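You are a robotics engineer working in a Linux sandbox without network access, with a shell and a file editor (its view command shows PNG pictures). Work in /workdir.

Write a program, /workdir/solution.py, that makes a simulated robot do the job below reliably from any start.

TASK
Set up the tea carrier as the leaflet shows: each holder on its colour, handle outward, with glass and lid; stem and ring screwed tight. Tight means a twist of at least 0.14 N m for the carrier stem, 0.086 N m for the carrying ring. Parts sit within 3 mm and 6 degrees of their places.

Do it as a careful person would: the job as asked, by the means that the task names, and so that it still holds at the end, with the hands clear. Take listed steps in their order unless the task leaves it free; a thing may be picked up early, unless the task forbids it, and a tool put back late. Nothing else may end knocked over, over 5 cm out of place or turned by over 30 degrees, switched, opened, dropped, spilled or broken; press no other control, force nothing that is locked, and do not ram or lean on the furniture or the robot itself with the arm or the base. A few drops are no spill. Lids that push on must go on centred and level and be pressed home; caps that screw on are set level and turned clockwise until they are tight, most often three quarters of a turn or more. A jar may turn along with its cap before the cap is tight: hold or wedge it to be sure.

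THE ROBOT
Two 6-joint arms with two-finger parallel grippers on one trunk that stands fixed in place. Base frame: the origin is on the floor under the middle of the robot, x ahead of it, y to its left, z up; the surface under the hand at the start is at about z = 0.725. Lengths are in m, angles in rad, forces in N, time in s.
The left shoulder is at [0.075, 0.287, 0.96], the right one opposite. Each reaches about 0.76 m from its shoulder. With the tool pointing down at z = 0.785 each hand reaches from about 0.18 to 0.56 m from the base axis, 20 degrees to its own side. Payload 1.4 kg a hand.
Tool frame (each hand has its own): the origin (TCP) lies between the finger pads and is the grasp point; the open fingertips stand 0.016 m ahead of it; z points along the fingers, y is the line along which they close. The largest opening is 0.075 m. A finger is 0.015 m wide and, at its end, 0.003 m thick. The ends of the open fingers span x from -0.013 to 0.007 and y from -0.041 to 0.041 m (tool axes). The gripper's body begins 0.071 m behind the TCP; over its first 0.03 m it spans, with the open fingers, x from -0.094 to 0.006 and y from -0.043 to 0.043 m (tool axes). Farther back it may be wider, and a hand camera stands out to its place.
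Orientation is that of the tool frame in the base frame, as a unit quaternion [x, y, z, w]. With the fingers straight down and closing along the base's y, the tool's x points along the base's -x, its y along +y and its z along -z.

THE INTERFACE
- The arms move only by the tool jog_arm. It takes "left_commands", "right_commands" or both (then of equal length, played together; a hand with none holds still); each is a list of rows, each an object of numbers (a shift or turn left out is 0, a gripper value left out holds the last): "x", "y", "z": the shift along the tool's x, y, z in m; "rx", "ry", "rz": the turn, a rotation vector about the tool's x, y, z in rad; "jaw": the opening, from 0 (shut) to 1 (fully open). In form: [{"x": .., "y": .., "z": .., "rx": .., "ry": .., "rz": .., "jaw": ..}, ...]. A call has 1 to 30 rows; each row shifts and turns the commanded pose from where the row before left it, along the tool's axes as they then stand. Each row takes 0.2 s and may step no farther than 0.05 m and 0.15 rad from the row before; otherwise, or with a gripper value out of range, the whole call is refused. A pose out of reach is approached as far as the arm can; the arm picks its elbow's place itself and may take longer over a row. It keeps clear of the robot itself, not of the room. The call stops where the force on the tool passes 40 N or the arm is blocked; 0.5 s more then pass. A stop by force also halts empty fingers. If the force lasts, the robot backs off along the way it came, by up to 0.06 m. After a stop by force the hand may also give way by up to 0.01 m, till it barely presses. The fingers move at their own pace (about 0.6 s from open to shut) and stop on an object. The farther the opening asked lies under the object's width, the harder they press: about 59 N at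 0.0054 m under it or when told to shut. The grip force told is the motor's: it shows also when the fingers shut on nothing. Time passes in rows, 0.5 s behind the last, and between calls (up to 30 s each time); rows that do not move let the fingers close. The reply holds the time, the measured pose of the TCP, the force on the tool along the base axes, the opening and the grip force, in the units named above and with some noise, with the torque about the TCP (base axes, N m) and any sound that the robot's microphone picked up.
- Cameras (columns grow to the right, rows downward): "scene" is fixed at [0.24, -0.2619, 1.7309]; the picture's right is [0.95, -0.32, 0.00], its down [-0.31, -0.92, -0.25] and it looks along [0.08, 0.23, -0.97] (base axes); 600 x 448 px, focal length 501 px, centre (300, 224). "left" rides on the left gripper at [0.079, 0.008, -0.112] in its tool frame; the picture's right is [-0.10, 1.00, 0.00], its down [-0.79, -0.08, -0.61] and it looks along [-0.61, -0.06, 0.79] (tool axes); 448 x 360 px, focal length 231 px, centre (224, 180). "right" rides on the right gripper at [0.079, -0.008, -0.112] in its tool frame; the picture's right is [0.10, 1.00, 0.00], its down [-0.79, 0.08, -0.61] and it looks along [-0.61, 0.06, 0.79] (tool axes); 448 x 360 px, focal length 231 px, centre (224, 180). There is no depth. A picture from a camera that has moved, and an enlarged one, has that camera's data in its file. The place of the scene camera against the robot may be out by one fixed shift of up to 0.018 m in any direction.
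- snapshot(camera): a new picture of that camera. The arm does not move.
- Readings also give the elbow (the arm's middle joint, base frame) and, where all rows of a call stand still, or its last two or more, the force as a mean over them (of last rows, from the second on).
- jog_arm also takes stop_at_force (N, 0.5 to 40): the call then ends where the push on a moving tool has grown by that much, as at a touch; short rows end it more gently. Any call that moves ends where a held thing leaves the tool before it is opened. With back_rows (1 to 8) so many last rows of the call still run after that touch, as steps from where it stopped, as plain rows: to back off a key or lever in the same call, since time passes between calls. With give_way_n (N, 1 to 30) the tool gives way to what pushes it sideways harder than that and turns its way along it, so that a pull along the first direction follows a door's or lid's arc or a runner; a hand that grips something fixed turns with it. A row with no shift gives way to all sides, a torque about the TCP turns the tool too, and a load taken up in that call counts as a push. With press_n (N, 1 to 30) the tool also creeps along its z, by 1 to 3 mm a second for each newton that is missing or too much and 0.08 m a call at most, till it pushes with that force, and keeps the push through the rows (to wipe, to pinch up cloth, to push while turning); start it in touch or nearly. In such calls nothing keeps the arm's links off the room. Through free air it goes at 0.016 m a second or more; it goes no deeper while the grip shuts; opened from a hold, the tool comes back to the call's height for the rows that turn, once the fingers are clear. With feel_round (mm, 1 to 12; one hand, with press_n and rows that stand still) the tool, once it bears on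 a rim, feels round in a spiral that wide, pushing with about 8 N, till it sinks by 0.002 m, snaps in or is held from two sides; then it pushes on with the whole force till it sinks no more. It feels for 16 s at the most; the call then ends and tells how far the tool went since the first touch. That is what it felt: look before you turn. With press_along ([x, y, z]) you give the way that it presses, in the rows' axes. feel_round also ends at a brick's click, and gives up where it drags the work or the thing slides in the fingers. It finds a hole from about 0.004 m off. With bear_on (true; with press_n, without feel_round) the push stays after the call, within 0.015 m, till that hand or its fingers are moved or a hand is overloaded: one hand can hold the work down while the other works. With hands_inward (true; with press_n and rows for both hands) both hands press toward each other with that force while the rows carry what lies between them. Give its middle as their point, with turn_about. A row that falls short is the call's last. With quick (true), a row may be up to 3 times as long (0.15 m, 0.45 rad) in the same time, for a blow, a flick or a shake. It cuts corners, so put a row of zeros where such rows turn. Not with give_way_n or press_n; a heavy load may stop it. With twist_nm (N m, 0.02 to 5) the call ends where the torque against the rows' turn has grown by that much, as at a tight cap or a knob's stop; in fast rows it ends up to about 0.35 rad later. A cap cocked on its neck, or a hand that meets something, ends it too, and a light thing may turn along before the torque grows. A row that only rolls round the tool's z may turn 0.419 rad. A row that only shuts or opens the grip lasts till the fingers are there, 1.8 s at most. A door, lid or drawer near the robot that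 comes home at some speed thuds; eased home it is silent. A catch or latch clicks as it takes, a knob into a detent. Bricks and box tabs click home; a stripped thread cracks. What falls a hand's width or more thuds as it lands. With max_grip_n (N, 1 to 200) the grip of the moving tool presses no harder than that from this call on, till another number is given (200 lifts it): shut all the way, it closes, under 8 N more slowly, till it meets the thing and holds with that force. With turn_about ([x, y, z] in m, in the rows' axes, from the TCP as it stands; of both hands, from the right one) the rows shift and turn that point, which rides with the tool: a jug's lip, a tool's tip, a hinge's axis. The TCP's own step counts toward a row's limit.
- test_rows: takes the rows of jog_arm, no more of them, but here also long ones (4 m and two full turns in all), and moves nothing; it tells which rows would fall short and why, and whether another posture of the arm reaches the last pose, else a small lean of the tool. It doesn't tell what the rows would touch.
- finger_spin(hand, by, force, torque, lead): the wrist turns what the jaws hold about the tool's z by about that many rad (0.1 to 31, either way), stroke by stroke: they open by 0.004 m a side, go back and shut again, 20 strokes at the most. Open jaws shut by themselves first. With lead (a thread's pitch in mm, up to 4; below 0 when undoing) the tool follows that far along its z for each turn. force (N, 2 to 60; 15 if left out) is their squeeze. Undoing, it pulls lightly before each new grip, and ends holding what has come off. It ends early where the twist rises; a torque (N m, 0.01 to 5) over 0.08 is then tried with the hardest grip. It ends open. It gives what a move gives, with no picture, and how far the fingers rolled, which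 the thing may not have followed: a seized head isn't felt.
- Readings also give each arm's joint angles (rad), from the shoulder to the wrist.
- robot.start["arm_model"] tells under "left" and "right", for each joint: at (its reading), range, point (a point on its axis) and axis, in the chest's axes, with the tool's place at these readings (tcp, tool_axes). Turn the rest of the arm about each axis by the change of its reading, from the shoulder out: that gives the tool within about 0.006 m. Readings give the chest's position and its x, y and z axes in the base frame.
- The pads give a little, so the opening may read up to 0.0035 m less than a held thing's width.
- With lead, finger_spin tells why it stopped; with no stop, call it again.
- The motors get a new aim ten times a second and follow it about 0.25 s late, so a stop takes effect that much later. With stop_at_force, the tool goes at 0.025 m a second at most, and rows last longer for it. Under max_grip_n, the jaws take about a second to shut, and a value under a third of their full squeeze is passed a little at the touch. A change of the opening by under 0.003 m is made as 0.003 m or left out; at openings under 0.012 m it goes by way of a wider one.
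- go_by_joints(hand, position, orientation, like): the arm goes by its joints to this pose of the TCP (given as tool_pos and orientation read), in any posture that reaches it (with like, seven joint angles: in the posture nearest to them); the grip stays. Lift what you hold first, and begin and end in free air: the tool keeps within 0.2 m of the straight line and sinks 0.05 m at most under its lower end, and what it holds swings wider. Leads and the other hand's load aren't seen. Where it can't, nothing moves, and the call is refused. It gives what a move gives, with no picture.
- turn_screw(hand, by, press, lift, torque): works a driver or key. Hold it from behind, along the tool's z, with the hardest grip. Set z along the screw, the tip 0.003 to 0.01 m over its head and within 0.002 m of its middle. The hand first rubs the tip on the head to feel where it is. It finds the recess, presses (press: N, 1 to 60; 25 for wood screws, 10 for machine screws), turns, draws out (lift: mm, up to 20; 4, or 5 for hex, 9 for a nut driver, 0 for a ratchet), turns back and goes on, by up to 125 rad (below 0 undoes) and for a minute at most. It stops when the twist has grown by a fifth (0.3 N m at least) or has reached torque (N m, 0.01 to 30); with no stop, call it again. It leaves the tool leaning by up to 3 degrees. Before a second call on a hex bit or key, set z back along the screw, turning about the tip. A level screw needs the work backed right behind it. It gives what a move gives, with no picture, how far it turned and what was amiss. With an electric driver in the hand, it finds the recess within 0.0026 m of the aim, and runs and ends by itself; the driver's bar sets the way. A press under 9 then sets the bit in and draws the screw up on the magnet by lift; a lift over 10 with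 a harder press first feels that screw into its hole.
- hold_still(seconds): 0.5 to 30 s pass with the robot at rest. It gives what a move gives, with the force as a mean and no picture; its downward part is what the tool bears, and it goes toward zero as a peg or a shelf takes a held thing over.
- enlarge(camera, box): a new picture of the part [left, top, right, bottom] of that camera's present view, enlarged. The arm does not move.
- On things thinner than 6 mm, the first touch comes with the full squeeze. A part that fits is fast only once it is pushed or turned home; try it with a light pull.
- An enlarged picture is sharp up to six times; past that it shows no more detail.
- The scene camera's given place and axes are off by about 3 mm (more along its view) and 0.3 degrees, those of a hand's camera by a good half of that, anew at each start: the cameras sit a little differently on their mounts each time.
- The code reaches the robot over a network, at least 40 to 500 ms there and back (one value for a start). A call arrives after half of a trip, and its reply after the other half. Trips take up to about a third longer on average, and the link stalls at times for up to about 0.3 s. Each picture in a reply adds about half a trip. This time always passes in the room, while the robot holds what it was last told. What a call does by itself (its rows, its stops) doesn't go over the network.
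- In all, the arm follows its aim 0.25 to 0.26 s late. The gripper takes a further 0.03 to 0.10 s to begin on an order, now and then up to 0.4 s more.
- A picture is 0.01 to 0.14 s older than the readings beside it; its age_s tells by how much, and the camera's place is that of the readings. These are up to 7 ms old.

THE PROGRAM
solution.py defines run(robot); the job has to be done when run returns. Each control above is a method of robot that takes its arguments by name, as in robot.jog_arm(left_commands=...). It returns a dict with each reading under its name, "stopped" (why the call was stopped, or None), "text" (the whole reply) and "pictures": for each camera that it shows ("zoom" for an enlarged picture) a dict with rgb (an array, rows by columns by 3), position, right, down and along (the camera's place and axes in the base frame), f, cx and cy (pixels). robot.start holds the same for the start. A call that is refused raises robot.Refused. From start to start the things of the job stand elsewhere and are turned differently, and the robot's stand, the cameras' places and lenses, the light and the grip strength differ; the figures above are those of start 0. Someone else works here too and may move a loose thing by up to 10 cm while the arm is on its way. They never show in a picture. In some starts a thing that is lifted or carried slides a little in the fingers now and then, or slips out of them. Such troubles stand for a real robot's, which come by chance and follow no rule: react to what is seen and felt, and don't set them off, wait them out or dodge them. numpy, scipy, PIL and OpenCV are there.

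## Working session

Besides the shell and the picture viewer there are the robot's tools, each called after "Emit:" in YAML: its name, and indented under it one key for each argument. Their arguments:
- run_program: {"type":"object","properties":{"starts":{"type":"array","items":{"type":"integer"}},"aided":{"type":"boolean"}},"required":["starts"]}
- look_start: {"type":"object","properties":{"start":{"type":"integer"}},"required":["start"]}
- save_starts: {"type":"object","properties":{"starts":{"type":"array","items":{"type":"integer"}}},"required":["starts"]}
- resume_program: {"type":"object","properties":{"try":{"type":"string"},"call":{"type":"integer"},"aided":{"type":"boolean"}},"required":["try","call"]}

Start 0 reads:
t: 0.0
left_tool_pos: [0.2537, 0.1029, 1.009]
left_orientation: [0.0, 1.0, 0.0, 0.002]
left_wrist_force: [-0.2, -0.7, -1.0]
left_moment: [-0.01, -0.01, -0.01]
left_opening: 0.075
left_grip_force: 0.1
left_joint angles: [0.695, 0.143, 0.0, 1.557, 1.438, 1.573, 0.693]
left_elbow: [0.1043, 0.263, 1.2209]
right_tool_pos: [0.3123, -0.1191, 0.9956]
right_orientation: [-0.002, 1.0, -0.002, 0.001]
right_wrist_force: [0.0, -0.1, -0.6]
right_moment: [-0.02, 0.0, 0.02]
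right_opening: 0.075
right_grip_force: 0.2
right_joint angles: [0.55, 0.291, 0.0, 1.428, 1.422, 1.574, 0.546]
right_elbow: [0.1421, -0.25, 1.2133]
chest position: [-0.0002, 0.0001, 0.9599]
chest axes: [[1.0, 0.0004, 0.0], [-0.0004, 1.0, 0.0], [0.0, 0.0, 1.0]]
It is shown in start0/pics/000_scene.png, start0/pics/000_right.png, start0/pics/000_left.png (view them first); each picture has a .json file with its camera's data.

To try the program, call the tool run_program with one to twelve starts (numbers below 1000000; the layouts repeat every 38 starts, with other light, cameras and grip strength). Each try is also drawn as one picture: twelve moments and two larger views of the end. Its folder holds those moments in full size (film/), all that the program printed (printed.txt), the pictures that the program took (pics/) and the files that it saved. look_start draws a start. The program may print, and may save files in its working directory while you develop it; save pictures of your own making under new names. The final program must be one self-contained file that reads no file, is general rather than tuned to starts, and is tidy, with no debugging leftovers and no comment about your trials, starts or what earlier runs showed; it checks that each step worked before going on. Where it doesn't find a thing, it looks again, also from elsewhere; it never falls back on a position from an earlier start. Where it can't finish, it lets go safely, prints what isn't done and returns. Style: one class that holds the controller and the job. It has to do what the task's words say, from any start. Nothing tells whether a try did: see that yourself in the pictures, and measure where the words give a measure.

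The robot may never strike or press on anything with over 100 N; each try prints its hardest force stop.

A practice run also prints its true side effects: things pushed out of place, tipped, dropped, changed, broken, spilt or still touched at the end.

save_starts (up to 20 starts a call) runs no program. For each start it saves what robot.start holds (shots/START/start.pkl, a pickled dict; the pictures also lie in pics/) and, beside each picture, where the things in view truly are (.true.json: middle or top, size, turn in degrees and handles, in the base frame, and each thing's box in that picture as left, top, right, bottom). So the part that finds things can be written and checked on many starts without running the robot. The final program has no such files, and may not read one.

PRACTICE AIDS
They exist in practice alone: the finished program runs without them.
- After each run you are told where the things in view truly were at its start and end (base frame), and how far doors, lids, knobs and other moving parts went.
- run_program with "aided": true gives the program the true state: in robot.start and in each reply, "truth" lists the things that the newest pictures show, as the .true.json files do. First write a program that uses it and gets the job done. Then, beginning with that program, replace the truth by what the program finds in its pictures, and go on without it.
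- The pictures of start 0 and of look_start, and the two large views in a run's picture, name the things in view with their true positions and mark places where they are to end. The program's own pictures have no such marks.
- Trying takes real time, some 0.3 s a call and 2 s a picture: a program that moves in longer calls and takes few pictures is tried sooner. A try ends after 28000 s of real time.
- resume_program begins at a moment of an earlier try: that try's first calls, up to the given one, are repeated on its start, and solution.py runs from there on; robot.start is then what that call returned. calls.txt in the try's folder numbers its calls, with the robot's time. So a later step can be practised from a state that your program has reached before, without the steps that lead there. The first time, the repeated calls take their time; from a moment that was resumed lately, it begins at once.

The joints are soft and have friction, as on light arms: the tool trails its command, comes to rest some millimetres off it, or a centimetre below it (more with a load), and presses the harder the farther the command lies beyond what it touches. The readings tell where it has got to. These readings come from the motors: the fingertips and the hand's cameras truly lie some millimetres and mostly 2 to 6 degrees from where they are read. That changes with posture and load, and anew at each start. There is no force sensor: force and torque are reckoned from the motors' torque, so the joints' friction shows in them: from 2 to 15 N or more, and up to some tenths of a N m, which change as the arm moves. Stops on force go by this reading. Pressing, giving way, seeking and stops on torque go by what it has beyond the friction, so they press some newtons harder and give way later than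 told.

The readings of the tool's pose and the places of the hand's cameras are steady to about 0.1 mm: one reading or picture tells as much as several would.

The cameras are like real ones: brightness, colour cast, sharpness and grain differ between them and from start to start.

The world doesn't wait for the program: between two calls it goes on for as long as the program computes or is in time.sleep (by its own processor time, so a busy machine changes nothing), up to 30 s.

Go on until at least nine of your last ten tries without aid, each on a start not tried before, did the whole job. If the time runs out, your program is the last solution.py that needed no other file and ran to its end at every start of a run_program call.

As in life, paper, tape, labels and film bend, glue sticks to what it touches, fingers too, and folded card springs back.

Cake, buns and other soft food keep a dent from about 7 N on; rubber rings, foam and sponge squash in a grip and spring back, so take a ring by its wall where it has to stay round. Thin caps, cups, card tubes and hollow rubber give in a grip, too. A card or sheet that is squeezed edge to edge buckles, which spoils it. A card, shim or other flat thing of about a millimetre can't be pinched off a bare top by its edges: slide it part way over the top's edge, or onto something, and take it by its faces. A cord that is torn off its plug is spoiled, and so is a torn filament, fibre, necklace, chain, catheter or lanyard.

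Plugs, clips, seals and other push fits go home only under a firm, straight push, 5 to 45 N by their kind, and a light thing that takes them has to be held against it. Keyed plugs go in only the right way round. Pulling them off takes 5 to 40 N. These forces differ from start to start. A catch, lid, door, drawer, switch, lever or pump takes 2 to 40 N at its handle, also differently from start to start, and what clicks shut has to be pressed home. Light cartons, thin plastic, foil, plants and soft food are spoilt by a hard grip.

```bash
cd /workdir; ls -laR . | head -50; cat start0/pics/*.json; nproc; free -g; python3 -V; python3 -c "import numpy, scipy, cv2, PIL; print(numpy.__version__, scipy.__version__, cv2.__version__, PIL.__version__)"
```

```text
.:
total 16
drwxr-xr-x  4 agent agent 4096 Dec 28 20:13 .
drwxr-xr-x 22 root  root  4096 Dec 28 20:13 ..
drwxr-xr-x  2 agent agent 4096 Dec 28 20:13 pics
drwxr-xr-x  3 agent agent 4096 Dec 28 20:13 start0

./pics:
total 8
drwxr-xr-x 2 agent agent 4096 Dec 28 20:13 .
drwxr-xr-x 4 agent agent 4096 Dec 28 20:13 ..

./start0:
total 12
drwxr-xr-x 3 agent agent 4096 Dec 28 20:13 .
drwxr-xr-x 4 agent agent 4096 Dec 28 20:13 ..
drwxr-xr-x 2 agent agent 4096 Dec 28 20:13 pics

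./start0/pics:
total 916
drwxr-xr-x 2 agent agent   4096 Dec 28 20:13 .
drwxr-xr-x 3 agent agent   4096 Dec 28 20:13 ..
-rw-r--r-- 1 agent agent    197 Jan  1  1970 000_left.json
-rw-r--r-- 1 agent agent 261580 Jan  1  1970 000_left.png
-rw-r--r-- 1 agent agent    197 Jan  1  1970 000_right.json
-rw-r--r-- 1 agent agent 245189 Jan  1  1970 000_right.png
-rw-r--r-- 1 agent agent    197 Jan  1  1970 000_scene.json
-rw-r--r-- 1 agent agent 405594 Jan  1  1970 000_scene.png
{"position": [0.1744, 0.1113, 1.121], "right": [0.0987, 0.9951, 0.0005], "down": [0.7841, -0.0781, 0.6156], "along": [0.6127, -0.0603, -0.788], "f": 231.3, "cx": 224.0, "cy": 180.0, "age_s": 0.042}{"position": [0.2331, -0.1262, 1.1088], "right": [-0.0996, 0.995, -0.0032], "down": [0.7852, 0.0806, 0.614], "along": [0.6112, 0.0587, -0.7893], "f": 231.3, "cx": 224.0, "cy": 180.0, "age_s": 0.02}{"position": [0.24, -0.2619, 1.7309], "right": [0.9483, -0.3173, 0.0], "down": [-0.3076, -0.9193, -0.2455], "along": [0.0779, 0.2328, -0.9694], "f": 501.2, "cx": 300.0, "cy": 224.0, "age_s": 0.018}2
               total        used        free      shared  buff/cache   available
Mem:               3           0           3           0           0           3
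Swap:              0           0           0
Python 3.13.15
2.3.5 1.16.1 4.12.0 12.3.0
```

View /workdir/start0/pics/000_scene.png

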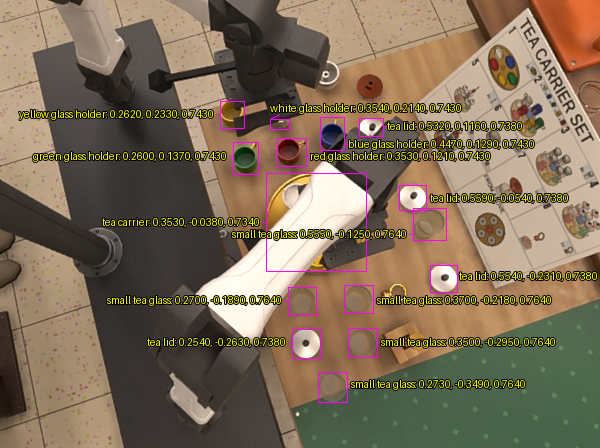

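View /workdir/start0/pics/000_right.png

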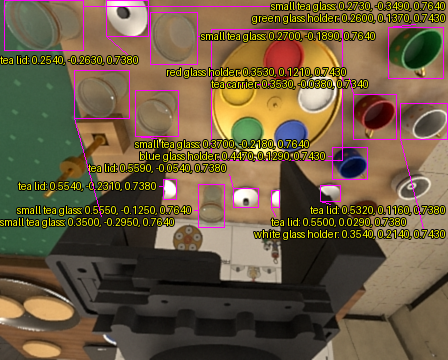

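View /workdir/start0/pics/000_left.png

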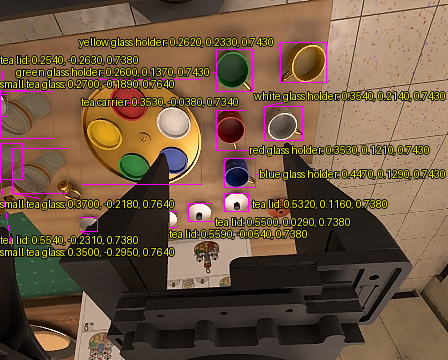

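Emit:
save_starts:
  starts: [0,1,2,3,4,5,6,7,8,9,10,11,12,13,14,15,16,17,18,19]

```text
shots/0: start.pkl, pics/000_scene.true.json, pics/000_right.true.json, pics/000_left.true.json
shots/1: start.pkl, pics/000_scene.true.json, pics/000_right.true.json, pics/000_left.true.json
shots/2: start.pkl, pics/000_scene.true.json, pics/000_right.true.json, pics/000_left.true.json
shots/3: start.pkl, pics/000_scene.true.json, pics/000_right.true.json, pics/000_left.true.json
shots/4: start.pkl, pics/000_scene.true.json, pics/000_right.true.json, pics/000_left.true.json
shots/5: start.pkl, pics/000_scene.true.json, pics/000_right.true.json, pics/000_left.true.json
shots/6: start.pkl, pics/000_scene.true.json, pics/000_right.true.json, pics/000_left.true.json
shots/7: start.pkl, pics/000_scene.true.json, pics/000_right.true.json, pics/000_left.true.json
shots/8: start.pkl, pics/000_scene.true.json, pics/000_right.true.json, pics/000_left.true.json
shots/9: start.pkl, pics/000_scene.true.json, pics/000_right.true.json, pics/000_left.true.json
shots/10: start.pkl, pics/000_scene.true.json, pics/000_right.true.json, pics/000_left.true.json
shots/11: start.pkl, pics/000_scene.true.json, pics/000_right.true.json, pics/000_left.true.json
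shots/12: start.pkl, pics/000_scene.true.json, pics/000_right.true.json, pics/000_left.true.json
shots/13: start.pkl, pics/000_scene.true.json, pics/000_right.true.json, pics/000_left.true.json
shots/14: start.pkl, pics/000_scene.true.json, pics/000_right.true.json, pics/000_left.true.json
shots/15: start.pkl, pics/000_scene.true.json, pics/000_right.true.json, pics/000_left.true.json
shots/16: start.pkl, pics/000_scene.true.json, pics/000_right.true.json, pics/000_left.true.json
shots/17: start.pkl, pics/000_scene.true.json, pics/000_right.true.json, pics/000_left.true.json
shots/18: start.pkl, pics/000_scene.true.json, pics/000_right.true.json, pics/000_left.true.json
shots/19: start.pkl, pics/000_scene.true.json, pics/000_right.true.json, pics/000_left.true.json
```

Emit:
look_start:
  start: 1

```text
t: 0.0
left_tool_pos: [0.3708, 0.2229, 0.9378]
left_orientation: [-0.001, 1.0, 0.003, 0.0]
left_wrist_force: [0.3, -0.1, 0.1]
left_moment: [-0.04, 0.0, 0.02]
left_opening: 0.075
left_grip_force: 0.0
left_joint angles: [0.216, 0.36, 0.0, 1.567, 1.216, 1.576, 0.218]
left_elbow: [0.17, 0.2761, 1.207]
right_tool_pos: [0.3481, -0.4995, 0.9371]
right_orientation: [0.001, 1.0, -0.008, 0.003]
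right_wrist_force: [0.0, 0.4, 0.3]
right_moment: [-0.03, 0.0, 0.02]
right_opening: 0.075
right_grip_force: 0.0
right_joint angles: [-0.536, 0.442, 0.0, 1.452, 1.234, 1.581, -0.534]
right_elbow: [0.1741, -0.3679, 1.1991]
chest position: [-0.0, 0.0001, 0.9599]
chest axes: [[1.0, 0.0, 0.0], [0.0, 1.0, 0.0], [0.0, 0.0, 1.0]]
pictures: runs/002_start1/pics/000_scene.png, runs/002_start1/pics/000_right.png, runs/002_start1/pics/000_left.png
```

```bash
cd /workdir; ls -R shots/0 runs; cat shots/0/pics/000_scene.true.json; echo; python3 -c "
import pickle
s=pickle.load(open('shots/0/start.pkl','rb'))
for k,v in s.items():
    if k=='pictures':
        for c,p in v.items(): print(c,{a:(b.shape if a=='rgb' else b) for a,b in p.items()})
    else: print(k,':',v)
"
```

```text
runs:
002_start1

runs/002_start1:
pics

runs/002_start1/pics:
000_left.json
000_left.png
000_right.json
000_right.png
000_scene.json
000_scene.png

shots/0:
pics
start.pkl

shots/0/pics:
000_left.json
000_left.png
000_left.true.json
000_right.json
000_right.png
000_right.true.json
000_scene.json
000_scene.png
000_scene.true.json
{"time_s": 0.0, "things": [{"name": "tea carrier", "centre": [0.353, -0.038, 0.734], "size": [0.208, 0.208, 0.018], "yaw": -88.0, "tilt": 0, "foot_top_z": [0.725, 0.743], "box": [266, 173, 366, 271]}, {"name": "red glass holder", "centre": [0.353, 0.121, 0.743], "size": [0.066, 0.049, 0.036], "yaw": 10.0, "tilt": 0, "foot_top_z": [0.725, 0.761], "box": [277, 138, 306, 166]}, {"name": "small tea glass", "centre": [0.27, -0.189, 0.764], "size": [0.051, 0.051, 0.078], "yaw": 178.0, "tilt": 0, "foot_top_z": [0.725, 0.803], "box": [288, 287, 316, 315]}, {"name": "tea lid", "centre": [0.532, 0.116, 0.738], "size": [0.054, 0.054, 0.027], "yaw": -100.0, "tilt": 0, "foot_top_z": [0.725, 0.752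], "box": [359, 118, 383, 136]}, {"name": "yellow glass holder", "centre": [0.262, 0.233, 0.743], "size": [0.066, 0.049, 0.036], "yaw": -62.0, "tilt": 0, "foot_top_z": [0.725, 0.761], "box": [220, 101, 244, 128]}, {"name": "small tea glass", "centre": [0.37, -0.218, 0.764], "size": [0.051, 0.051, 0.078], "yaw": -23.0, "tilt": 0, "foot_top_z": [0.725, 0.803], "box": [344, 285, 373, 313]}, {"name": "tea lid", "centre": [0.55, 0.029, 0.738], "size": [0.054, 0.054, 0.027], "yaw": -92.0, "tilt": 0, "foot_top_z": [0.725, 0.752]}, {"name": "green glass holder", "centre": [0.26, 0.137, 0.743], "size": [0.066, 0.049, 0.036], "yaw": 39.0, "tilt": 0, "foot_top_z": [0.725, 0.761], "box": [233, 142, 258, 174]}, {"name": "small tea glass", "centre": [0.555, -0.125, 0.764], "size": [0.051, 0.051, 0.078], "yaw": -89.0, "tilt": 0, "foot_top_z": [0.725, 0.803], "box": [413, 208, 446, 240]}, {"name": "tea lid", "centre": [0.559, -0.054, 0.738], "size": [0.054, 0.054, 0.027], "yaw": -92.0, "tilt": 0, "foot_top_z": [0.725, 0.752], "box": [399, 185, 426, 210]}, {"name": "blue glass holder", "centre": [0.447, 0.129, 0.743], "size": [0.066, 0.049, 0.036], "yaw": 57.0, "tilt": 0, "foot_top_z": [0.725, 0.761], "box": [320, 117, 344, 150]}, {"name": "small tea glass", "centre": [0.273, -0.349, 0.764], "size": [0.051, 0.051, 0.078], "yaw": 144.0, "tilt": 0, "foot_top_z": [0.725, 0.803], "box": [318, 372, 347, 402]}, {"name": "tea lid", "centre": [0.554, -0.231, 0.738], "size": [0.054, 0.054, 0.027], "yaw": 62.0, "tilt": 0, "foot_top_z": [0.725, 0.752], "box": [430, 265, 457, 292]}, {"name": "white glass holder", "centre": [0.354, 0.214, 0.743], "size": [0.066, 0.049, 0.036], "yaw": 60.0, "tilt": 0, "foot_top_z": [0.725, 0.761], "box": [270, 119, 289, 129]}, {"name": "small tea glass", "centre": [0.35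, -0.295, 0.764], "size": [0.051, 0.051, 0.078], "yaw": -90.0, "tilt": 0, "foot_top_z": [0.725, 0.803], "box": [348, 328, 377, 357]}, {"name": "tea lid", "centre": [0.254, -0.263, 0.738], "size": [0.054, 0.054, 0.027], "yaw": 2.0, "tilt": 0, "foot_top_z": [0.725, 0.752], "box": [292, 329, 320, 358]}]}
stopped : None
text : t: 0.0
left_tool_pos: [0.2537, 0.1029, 1.009]
left_orientation: [0.0, 1.0, 0.0, 0.002]
left_wrist_force: [-0.2, -0.7, -1.0]
left_moment: [-0.01, -0.01, -0.01]
left_opening: 0.075
left_grip_force: 0.1
left_joint angles: [0.695, 0.143, 0.0, 1.557, 1.438, 1.573, 0.693]
left_elbow: [0.1043, 0.263, 1.2209]
right_tool_pos: [0.3123, -0.1191, 0.9956]
right_orientation: [-0.002, 1.0, -0.002, 0.001]
right_wrist_force: [0.0, -0.1, -0.6]
right_moment: [-0.02, 0.0, 0.02]
right_opening: 0.075
right_grip_force: 0.2
right_joint angles: [0.55, 0.291, 0.0, 1.428, 1.422, 1.574, 0.546]
right_elbow: [0.1421, -0.25, 1.2133]
chest position: [-0.0002, 0.0001, 0.9599]
chest axes: [[1.0, 0.0004, 0.0], [-0.0004, 1.0, 0.0], [0.0, 0.0, 1.0]]
t : 0.0
left_tool_pos : [0.2537, 0.1029, 1.009]
left_orientation : [0.0, 1.0, 0.0, 0.002]
left_wrist_force : [-0.2, -0.7, -1.0]
left_moment : [-0.01, -0.01, -0.01]
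left_opening : 0.075
left_grip_force : 0.1
left_joint angles : [0.695, 0.143, 0.0, 1.557, 1.438, 1.573, 0.693]
left_elbow : [0.1043, 0.263, 1.2209]
right_tool_pos : [0.3123, -0.1191, 0.9956]
right_orientation : [-0.002, 1.0, -0.002, 0.001]
right_wrist_force : [0.0, -0.1, -0.6]
right_moment : [-0.02, 0.0, 0.02]
right_opening : 0.075
right_grip_force : 0.2
right_joint angles : [0.55, 0.291, 0.0, 1.428, 1.422, 1.574, 0.546]
right_elbow : [0.1421, -0.25, 1.2133]
chest position : [-0.0002, 0.0001, 0.9599]
chest axes : [[1.0, 0.0004, 0.0], [-0.0004, 1.0, 0.0], [0.0, 0.0, 1.0]]
scene {'position': array([ 0.24  , -0.2619,  1.7309]), 'right': array([ 0.9483, -0.3173,  0.    ]), 'down': array([-0.3076, -0.9193, -0.2455]), 'along': array([ 0.0779,  0.2328, -0.9694]), 'f': 501.2, 'cx': 300.0, 'cy': 224.0, 'age_s': 0.018, 'rgb': (448, 600, 3)}
right {'position': array([ 0.2331, -0.1262,  1.1088]), 'right': array([-0.0996,  0.995 , -0.0032]), 'down': array([0.7852, 0.0806, 0.614 ]), 'along': array([ 0.6112,  0.0587, -0.7893]), 'f': 231.3, 'cx': 224.0, 'cy': 180.0, 'age_s': 0.02, 'rgb': (360, 448, 3)}
left {'position': array([0.1744, 0.1113, 1.121 ]), 'right': array([9.870e-02, 9.951e-01, 5.000e-04]), 'down': array([ 0.7841, -0.0781,  0.6156]), 'along': array([ 0.6127, -0.0603, -0.788 ]), 'f': 231.3, 'cx': 224.0, 'cy': 180.0, 'age_s': 0.042, 'rgb': (360, 448, 3)}
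arm_model : {'left': {'at': [0.69377, 0.14242, 0.0, 1.55736, 1.43833, 1.57254, 0.69342], 'range': [[-2.58309, 3.01942], [-1.53589, 2.05949], [0.0, 0.0], [0.03491, 3.05433], [-1.53589, 1.53589], [0.03491, 3.10669], [-2.05949, 2.05949]], 'point': [[0.06, 0.3, -0.0409], [0.0754, 0.2872, 0.0], [0.0754, 0.2872, 0.0], [0.1042, 0.2632, 0.2613], [0.2969, 0.1029, 0.2893], [0.3275, 0.0775, 0.2155], [0.2973, 0.1028, 0.18]], 'axis': [[0.0, 0.0, -1.0], [0.6395, 0.7688, 0.0], [0.0, 0.0, 0.0], [0.6395, 0.7688, 0.0], [0.6395, 0.7688, 0.0], [0.7688, -0.6394, 0.0036], [-0.0039, 0.0009, 1.0]], 'slides': [False, False, False, False, False, False, False], 'tcp': [0.2538, 0.1027, 0.0489], 'tool_axes': [[-1.0, 0.0003, -0.0039], [0.0003, 1.0, -0.0009], [0.0039, -0.0009, -1.0]]}, 'right': {'at': [0.55013, 0.29217, 0.0, 1.42716, 1.42227, 1.57464, 0.54681], 'range': [[-2.58309, 3.01942], [-1.53589, 2.05949], [0.0, 0.0], [0.03491, 3.05433], [-1.53589, 1.53589], [0.03491, 3.10669], [-2.05949, 2.05949]], 'point': [[0.06, -0.3, -0.0409], [0.077, -0.2895, 0.0], [0.077, -0.2895, 0.0], [0.1418, -0.2498, 0.2528], [0.3559, -0.1184, 0.2759], [0.3896, -0.0978, 0.2019], [0.356, -0.1186, 0.1666]], 'axis': [[0.0, 0.0, 1.0], [-0.5229, 0.8524, 0.0], [0.0, 0.0, 0.0], [-0.5229, 0.8524, 0.0], [-0.5229, 0.8524, 0.0], [-0.8524, -0.5229, -0.0001], [0.0021, -0.0032, -1.0]], 'slides': [False, False, False, False, False, False, False], 'tcp': [0.3123, -0.1192, 0.0355], 'tool_axes': [[-1.0, -0.0035, -0.0021], [-0.0035, 1.0, -0.0032], [0.0021, -0.0032, -1.0]]}}
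```

View /workdir/runs/002_start1/pics/000_scene.png

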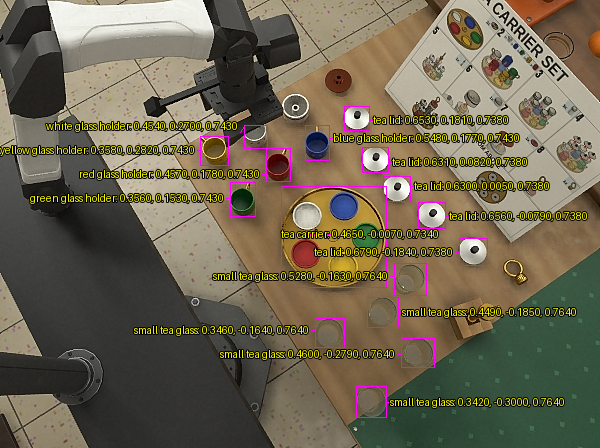

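```bash
cd /workdir; mkdir -p dev; cat > dev/mont.py <<'E'
import sys
from PIL import Image
def mont(files,out,cols,scale=1):
    ims=[Image.open(f).convert('RGB') for f in files]
    w=max(i.width for i in ims);h=max(i.height for i in ims)
    w=int(w*scale);h=int(h*scale)
    rows=(len(ims)+cols-1)//cols
    M=Image.new('RGB',(w*cols,h*rows))
    for k,i in enumerate(ims):
        M.paste(i.resize((int(i.width*scale),int(i.height*scale)),Image.LANCZOS),((k%cols)*w,(k//cols)*h))
    M.save(out)
if __name__=='__main__':
    mont(sys.argv[4:],sys.argv[1],int(sys.argv[2]),float(sys.argv[3]))
E
python3 dev/mont.py dev/m.png 3 1 shots/{0,1,2,3,4,5,6,7,8}/pics/000_scene.png
```

```text
(no output)
```

View /workdir/dev/m.png

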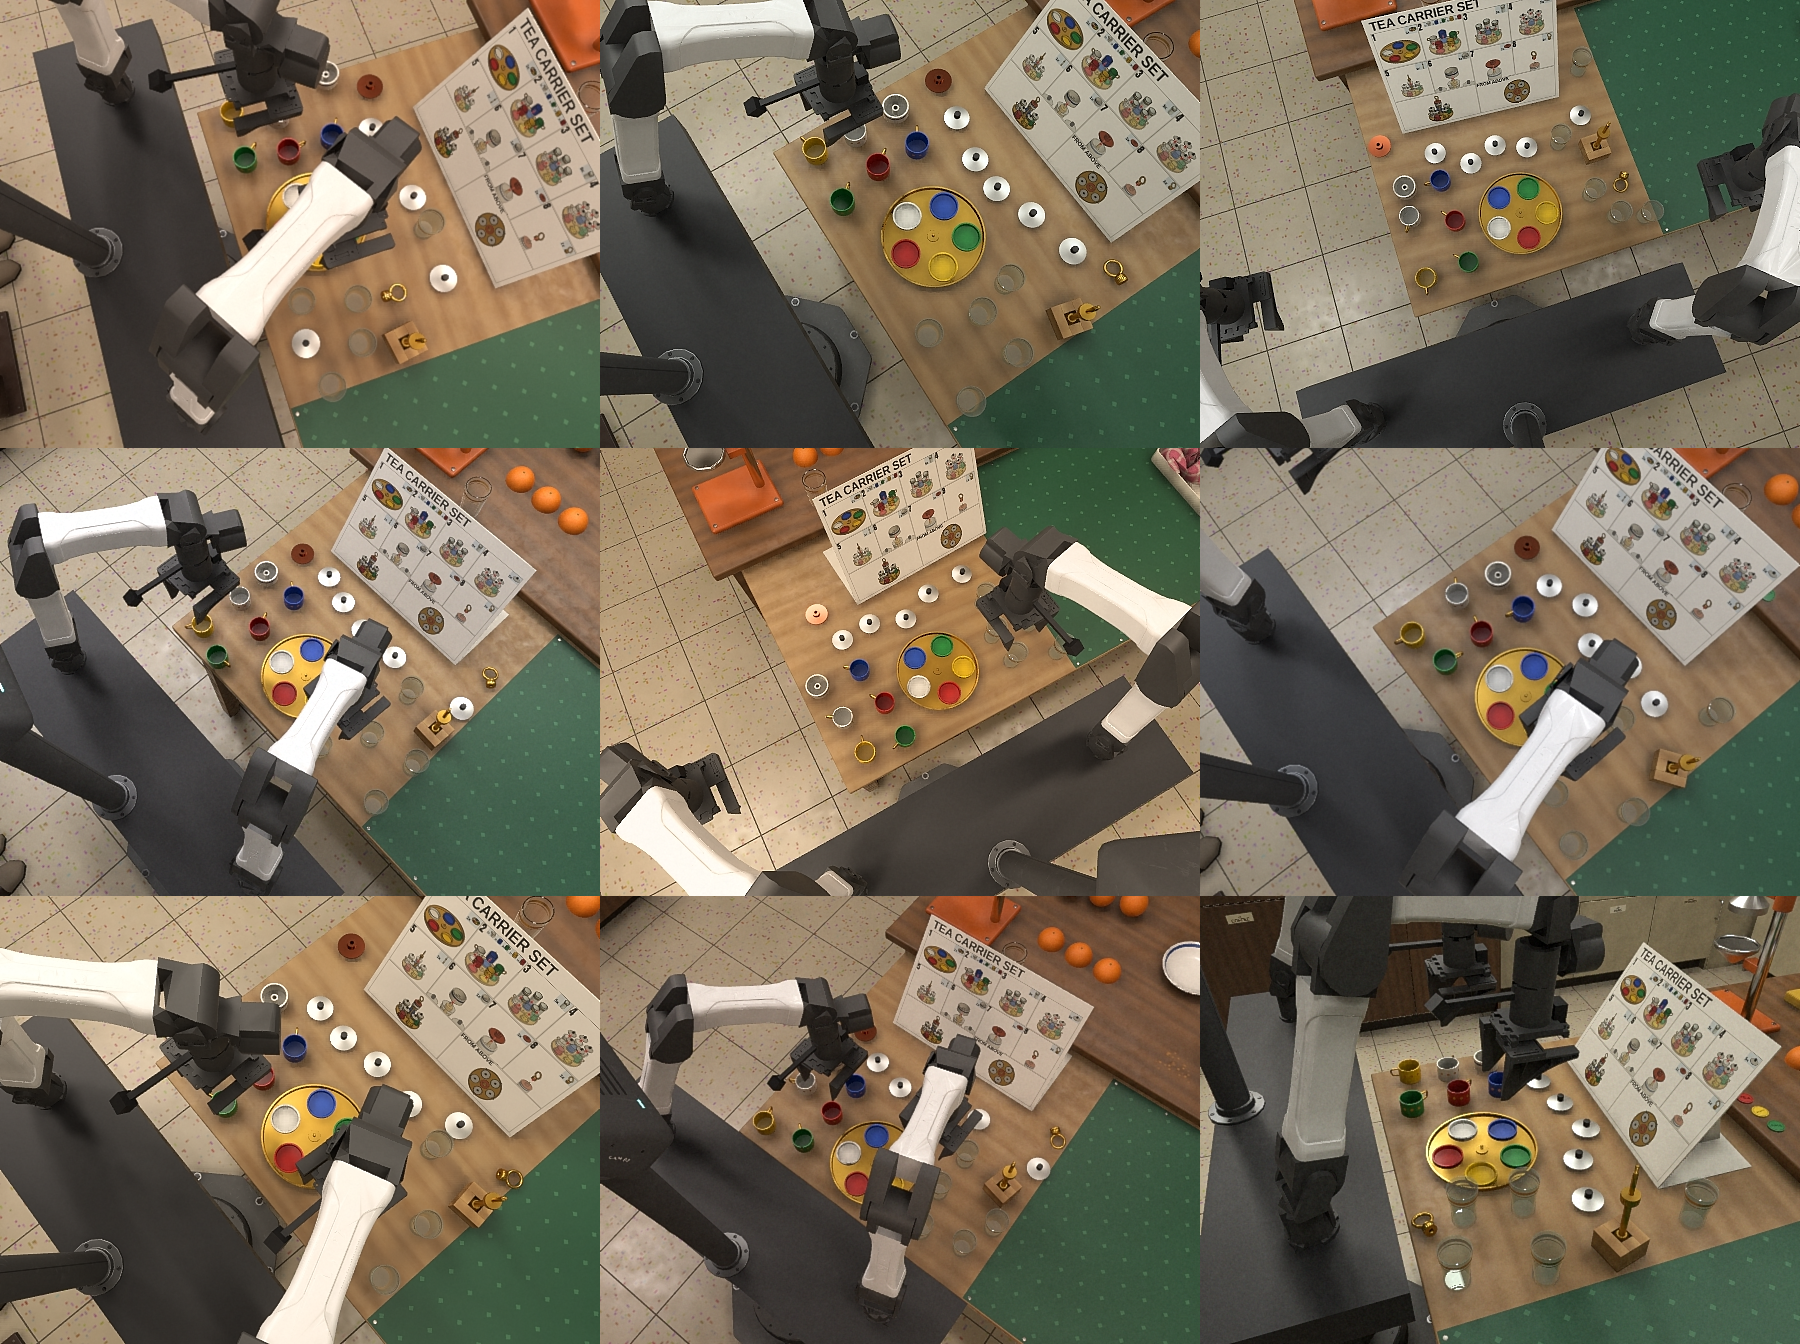

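```bash
cd /workdir; cat > solution.py <<'E'
from PIL import Image
def run(robot):
    boxes=[[160,0,360,140],[160,0,260,75],[210,0,310,75],[260,0,360,75],[170,40,270,115],[220,35,320,110],[270,30,370,105],[190,70,290,145],[270,60,370,135],
    [160,120,260,195],[170,170,270,245],[270,170,370,245],[360,110,460,185],[380,160,480,235]]
    for i,b in enumerate(boxes):
        r=robot.enlarge(camera='scene',box=b)
        print(r['text'][:300], r['pictures']['zoom']['rgb'].shape)
        Image.fromarray(r['pictures']['zoom']['rgb']).save('z%02d.png'%i)
E
```

```text
(no output)
```

Emit:
run_program:
  starts: [2]
  aided: true

```text
start 2: the program ran to its end; ended at 5 s after 14 calls; force stops 0; side effects: none; picture: runs/003_start2/film.png
truly, at the start (base frame, m): tea carrier middle [0.4, -0.145, 0.734], turned -90.0 degrees; red glass holder middle [0.435, 0.021, 0.743], turned 39.0 degrees; small tea glass middle [0.318, -0.366, 0.764], turned -179.0 degrees; tea lid middle [0.616, 0.013, 0.738], turned -172.0 degrees; yellow glass holder middle [0.308, 0.125, 0.743], turned 167.0 degrees; small tea glass middle [0.39, -0.327, 0.764], turned -6.0 degrees; tea lid middle [0.562, -0.066, 0.738], turned -87.0 degrees; green glass holder middle [0.326, 0.02, 0.743], turned 46.0 degrees; small tea glass middle [0.543, -0.295, 0.764], turned -71.0 degrees; tea lid middle [0.588, -0.14, 0.738], turned -85.0 degrees; blue glass holder middle [0.538, 0.028, 0.743], turned 89.0 degrees; small tea glass middle [0.296, -0.436, 0.764], turned -85.0 degrees; tea lid middle [0.558, -0.215, 0.738], turned 91.0 degrees; white glass holder middle [0.466, 0.122, 0.743], turned 152.0 degrees; small tea glass middle [0.719, -0.413, 0.764], turned 11.0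 degrees; tea lid middle [0.597, -0.376, 0.738], turned -90.0 degrees
truly, at the end (base frame, m): tea carrier middle [0.4, -0.145, 0.734], turned -90.0 degrees; red glass holder middle [0.435, 0.021, 0.743], turned 39.0 degrees; small tea glass middle [0.318, -0.366, 0.764], turned -179.0 degrees; tea lid middle [0.616, 0.013, 0.738], turned -172.0 degrees; yellow glass holder middle [0.308, 0.125, 0.743], turned 167.0 degrees; small tea glass middle [0.39, -0.327, 0.764], turned -6.0 degrees; tea lid middle [0.562, -0.066, 0.738], turned -87.0 degrees; green glass holder middle [0.326, 0.02, 0.743], turned 46.0 degrees; small tea glass middle [0.543, -0.295, 0.764], turned -71.0 degrees; tea lid middle [0.588, -0.14, 0.738], turned -85.0 degrees; blue glass holder middle [0.538, 0.028, 0.743], turned 89.0 degrees; small tea glass middle [0.296, -0.436, 0.764], turned -85.0 degrees; tea lid middle [0.558, -0.215, 0.738], turned 91.0 degrees; white glass holder middle [0.466, 0.122, 0.743], turned 152.0 degrees; small tea glass middle [0.719, -0.413, 0.764], turned 11.0 degrees; tea lid middle [0.597, -0.376, 0.738], turned -90.0 degrees
3.00 times; it has an f, cx and cy of its own (448, 600, 3)
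5.97 times; it has an f, cx and cy of its own (448, 600, 3)
5.97 times; it has an f, cx and cy of its own (448, 600, 3)
5.97 times; it has an f, cx and cy of its own (448, 600, 3)
5.97 times; it has an f, cx and cy of its own (448, 600, 3)
5.97 times; it has an f, cx and cy of its own (448, 600, 3)
5.97 times; it has an f, cx and cy of its own (448, 600, 3)
5.97 times; it has an f, cx and cy of its own (448, 600, 3)
5.97 times; it has an f, cx and cy of its own (448, 600, 3)
5.97 times; it has an f, cx and cy of its own (448, 600, 3)
5.97 times; it has an f, cx and cy of its own (448, 600, 3)
5.97 times; it has an f, cx and cy of its own (448, 600, 3)
5.97 times; it has an f, cx and cy of its own (448, 600, 3)
5.97 times; it has an f, cx and cy of its own (448, 600, 3)
```

```bash
cd /workdir; ls -R runs/003_start2 | head -70; cat runs/003_start2/printed.txt | head -20; cat runs/003_start2/calls.txt; cd runs/003_start2; python3 ../../dev/mont.py ../../dev/m.png 3 1 z0{0,1,2,3,4,5,6,7,8}.png;  python3 ../../dev/mont.py ../../dev/m2.png 3 1 z09.png z1*.png
```

```text
runs/003_start2:
calls.txt
film
film.png
pics
printed.txt
solution.py
z00.png
z01.png
z02.png
z03.png
z04.png
z05.png
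z06.png
z07.png
z08.png
z09.png
z10.png
z11.png
z12.png
z13.png

runs/003_start2/film:
00_0s.png
01_0s.png
02_0s.png
03_0s.png
04_0s.png
05_0s.png
06_5s.png
07_5s.png
08_5s.png
09_5s.png
10_5s.png
11_5s.png

runs/003_start2/pics:
000_left.json
000_left.png
000_right.json
000_right.png
000_scene.json
000_scene.png
001_zoom.json
001_zoom.png
002_zoom.json
002_zoom.png
003_zoom.json
003_zoom.png
004_zoom.json
004_zoom.png
005_zoom.json
005_zoom.png
006_zoom.json
006_zoom.png
007_zoom.json
007_zoom.png
008_zoom.json
008_zoom.png
009_zoom.json
009_zoom.png
010_zoom.json
010_zoom.png
011_zoom.json
011_zoom.png
012_zoom.json
012_zoom.png
013_zoom.json
013_zoom.png
014_zoom.json
3.00 times; it has an f, cx and cy of its own (448, 600, 3)
5.97 times; it has an f, cx and cy of its own (448, 600, 3)
5.97 times; it has an f, cx and cy of its own (448, 600, 3)
5.97 times; it has an f, cx and cy of its own (448, 600, 3)
5.97 times; it has an f, cx and cy of its own (448, 600, 3)
5.97 times; it has an f, cx and cy of its own (448, 600, 3)
5.97 times; it has an f, cx and cy of its own (448, 600, 3)
5.97 times; it has an f, cx and cy of its own (448, 600, 3)
5.97 times; it has an f, cx and cy of its own (448, 600, 3)
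5.97 times; it has an f, cx and cy of its own (448, 600, 3)
5.97 times; it has an f, cx and cy of its own (448, 600, 3)
5.97 times; it has an f, cx and cy of its own (448, 600, 3)
5.97 times; it has an f, cx and cy of its own (448, 600, 3)
5.97 times; it has an f, cx and cy of its own (448, 600, 3)
1 0.1 s enlarge
2 0.4 s enlarge
3 0.8 s enlarge
4 1.1 s enlarge
5 1.5 s enlarge
6 1.8 s enlarge
7 2.1 s enlarge
8 2.5 s enlarge
9 2.9 s enlarge
10 3.2 s enlarge
11 3.6 s enlarge
12 3.9 s enlarge
13 4.3 s enlarge
14 4.7 s enlarge
```

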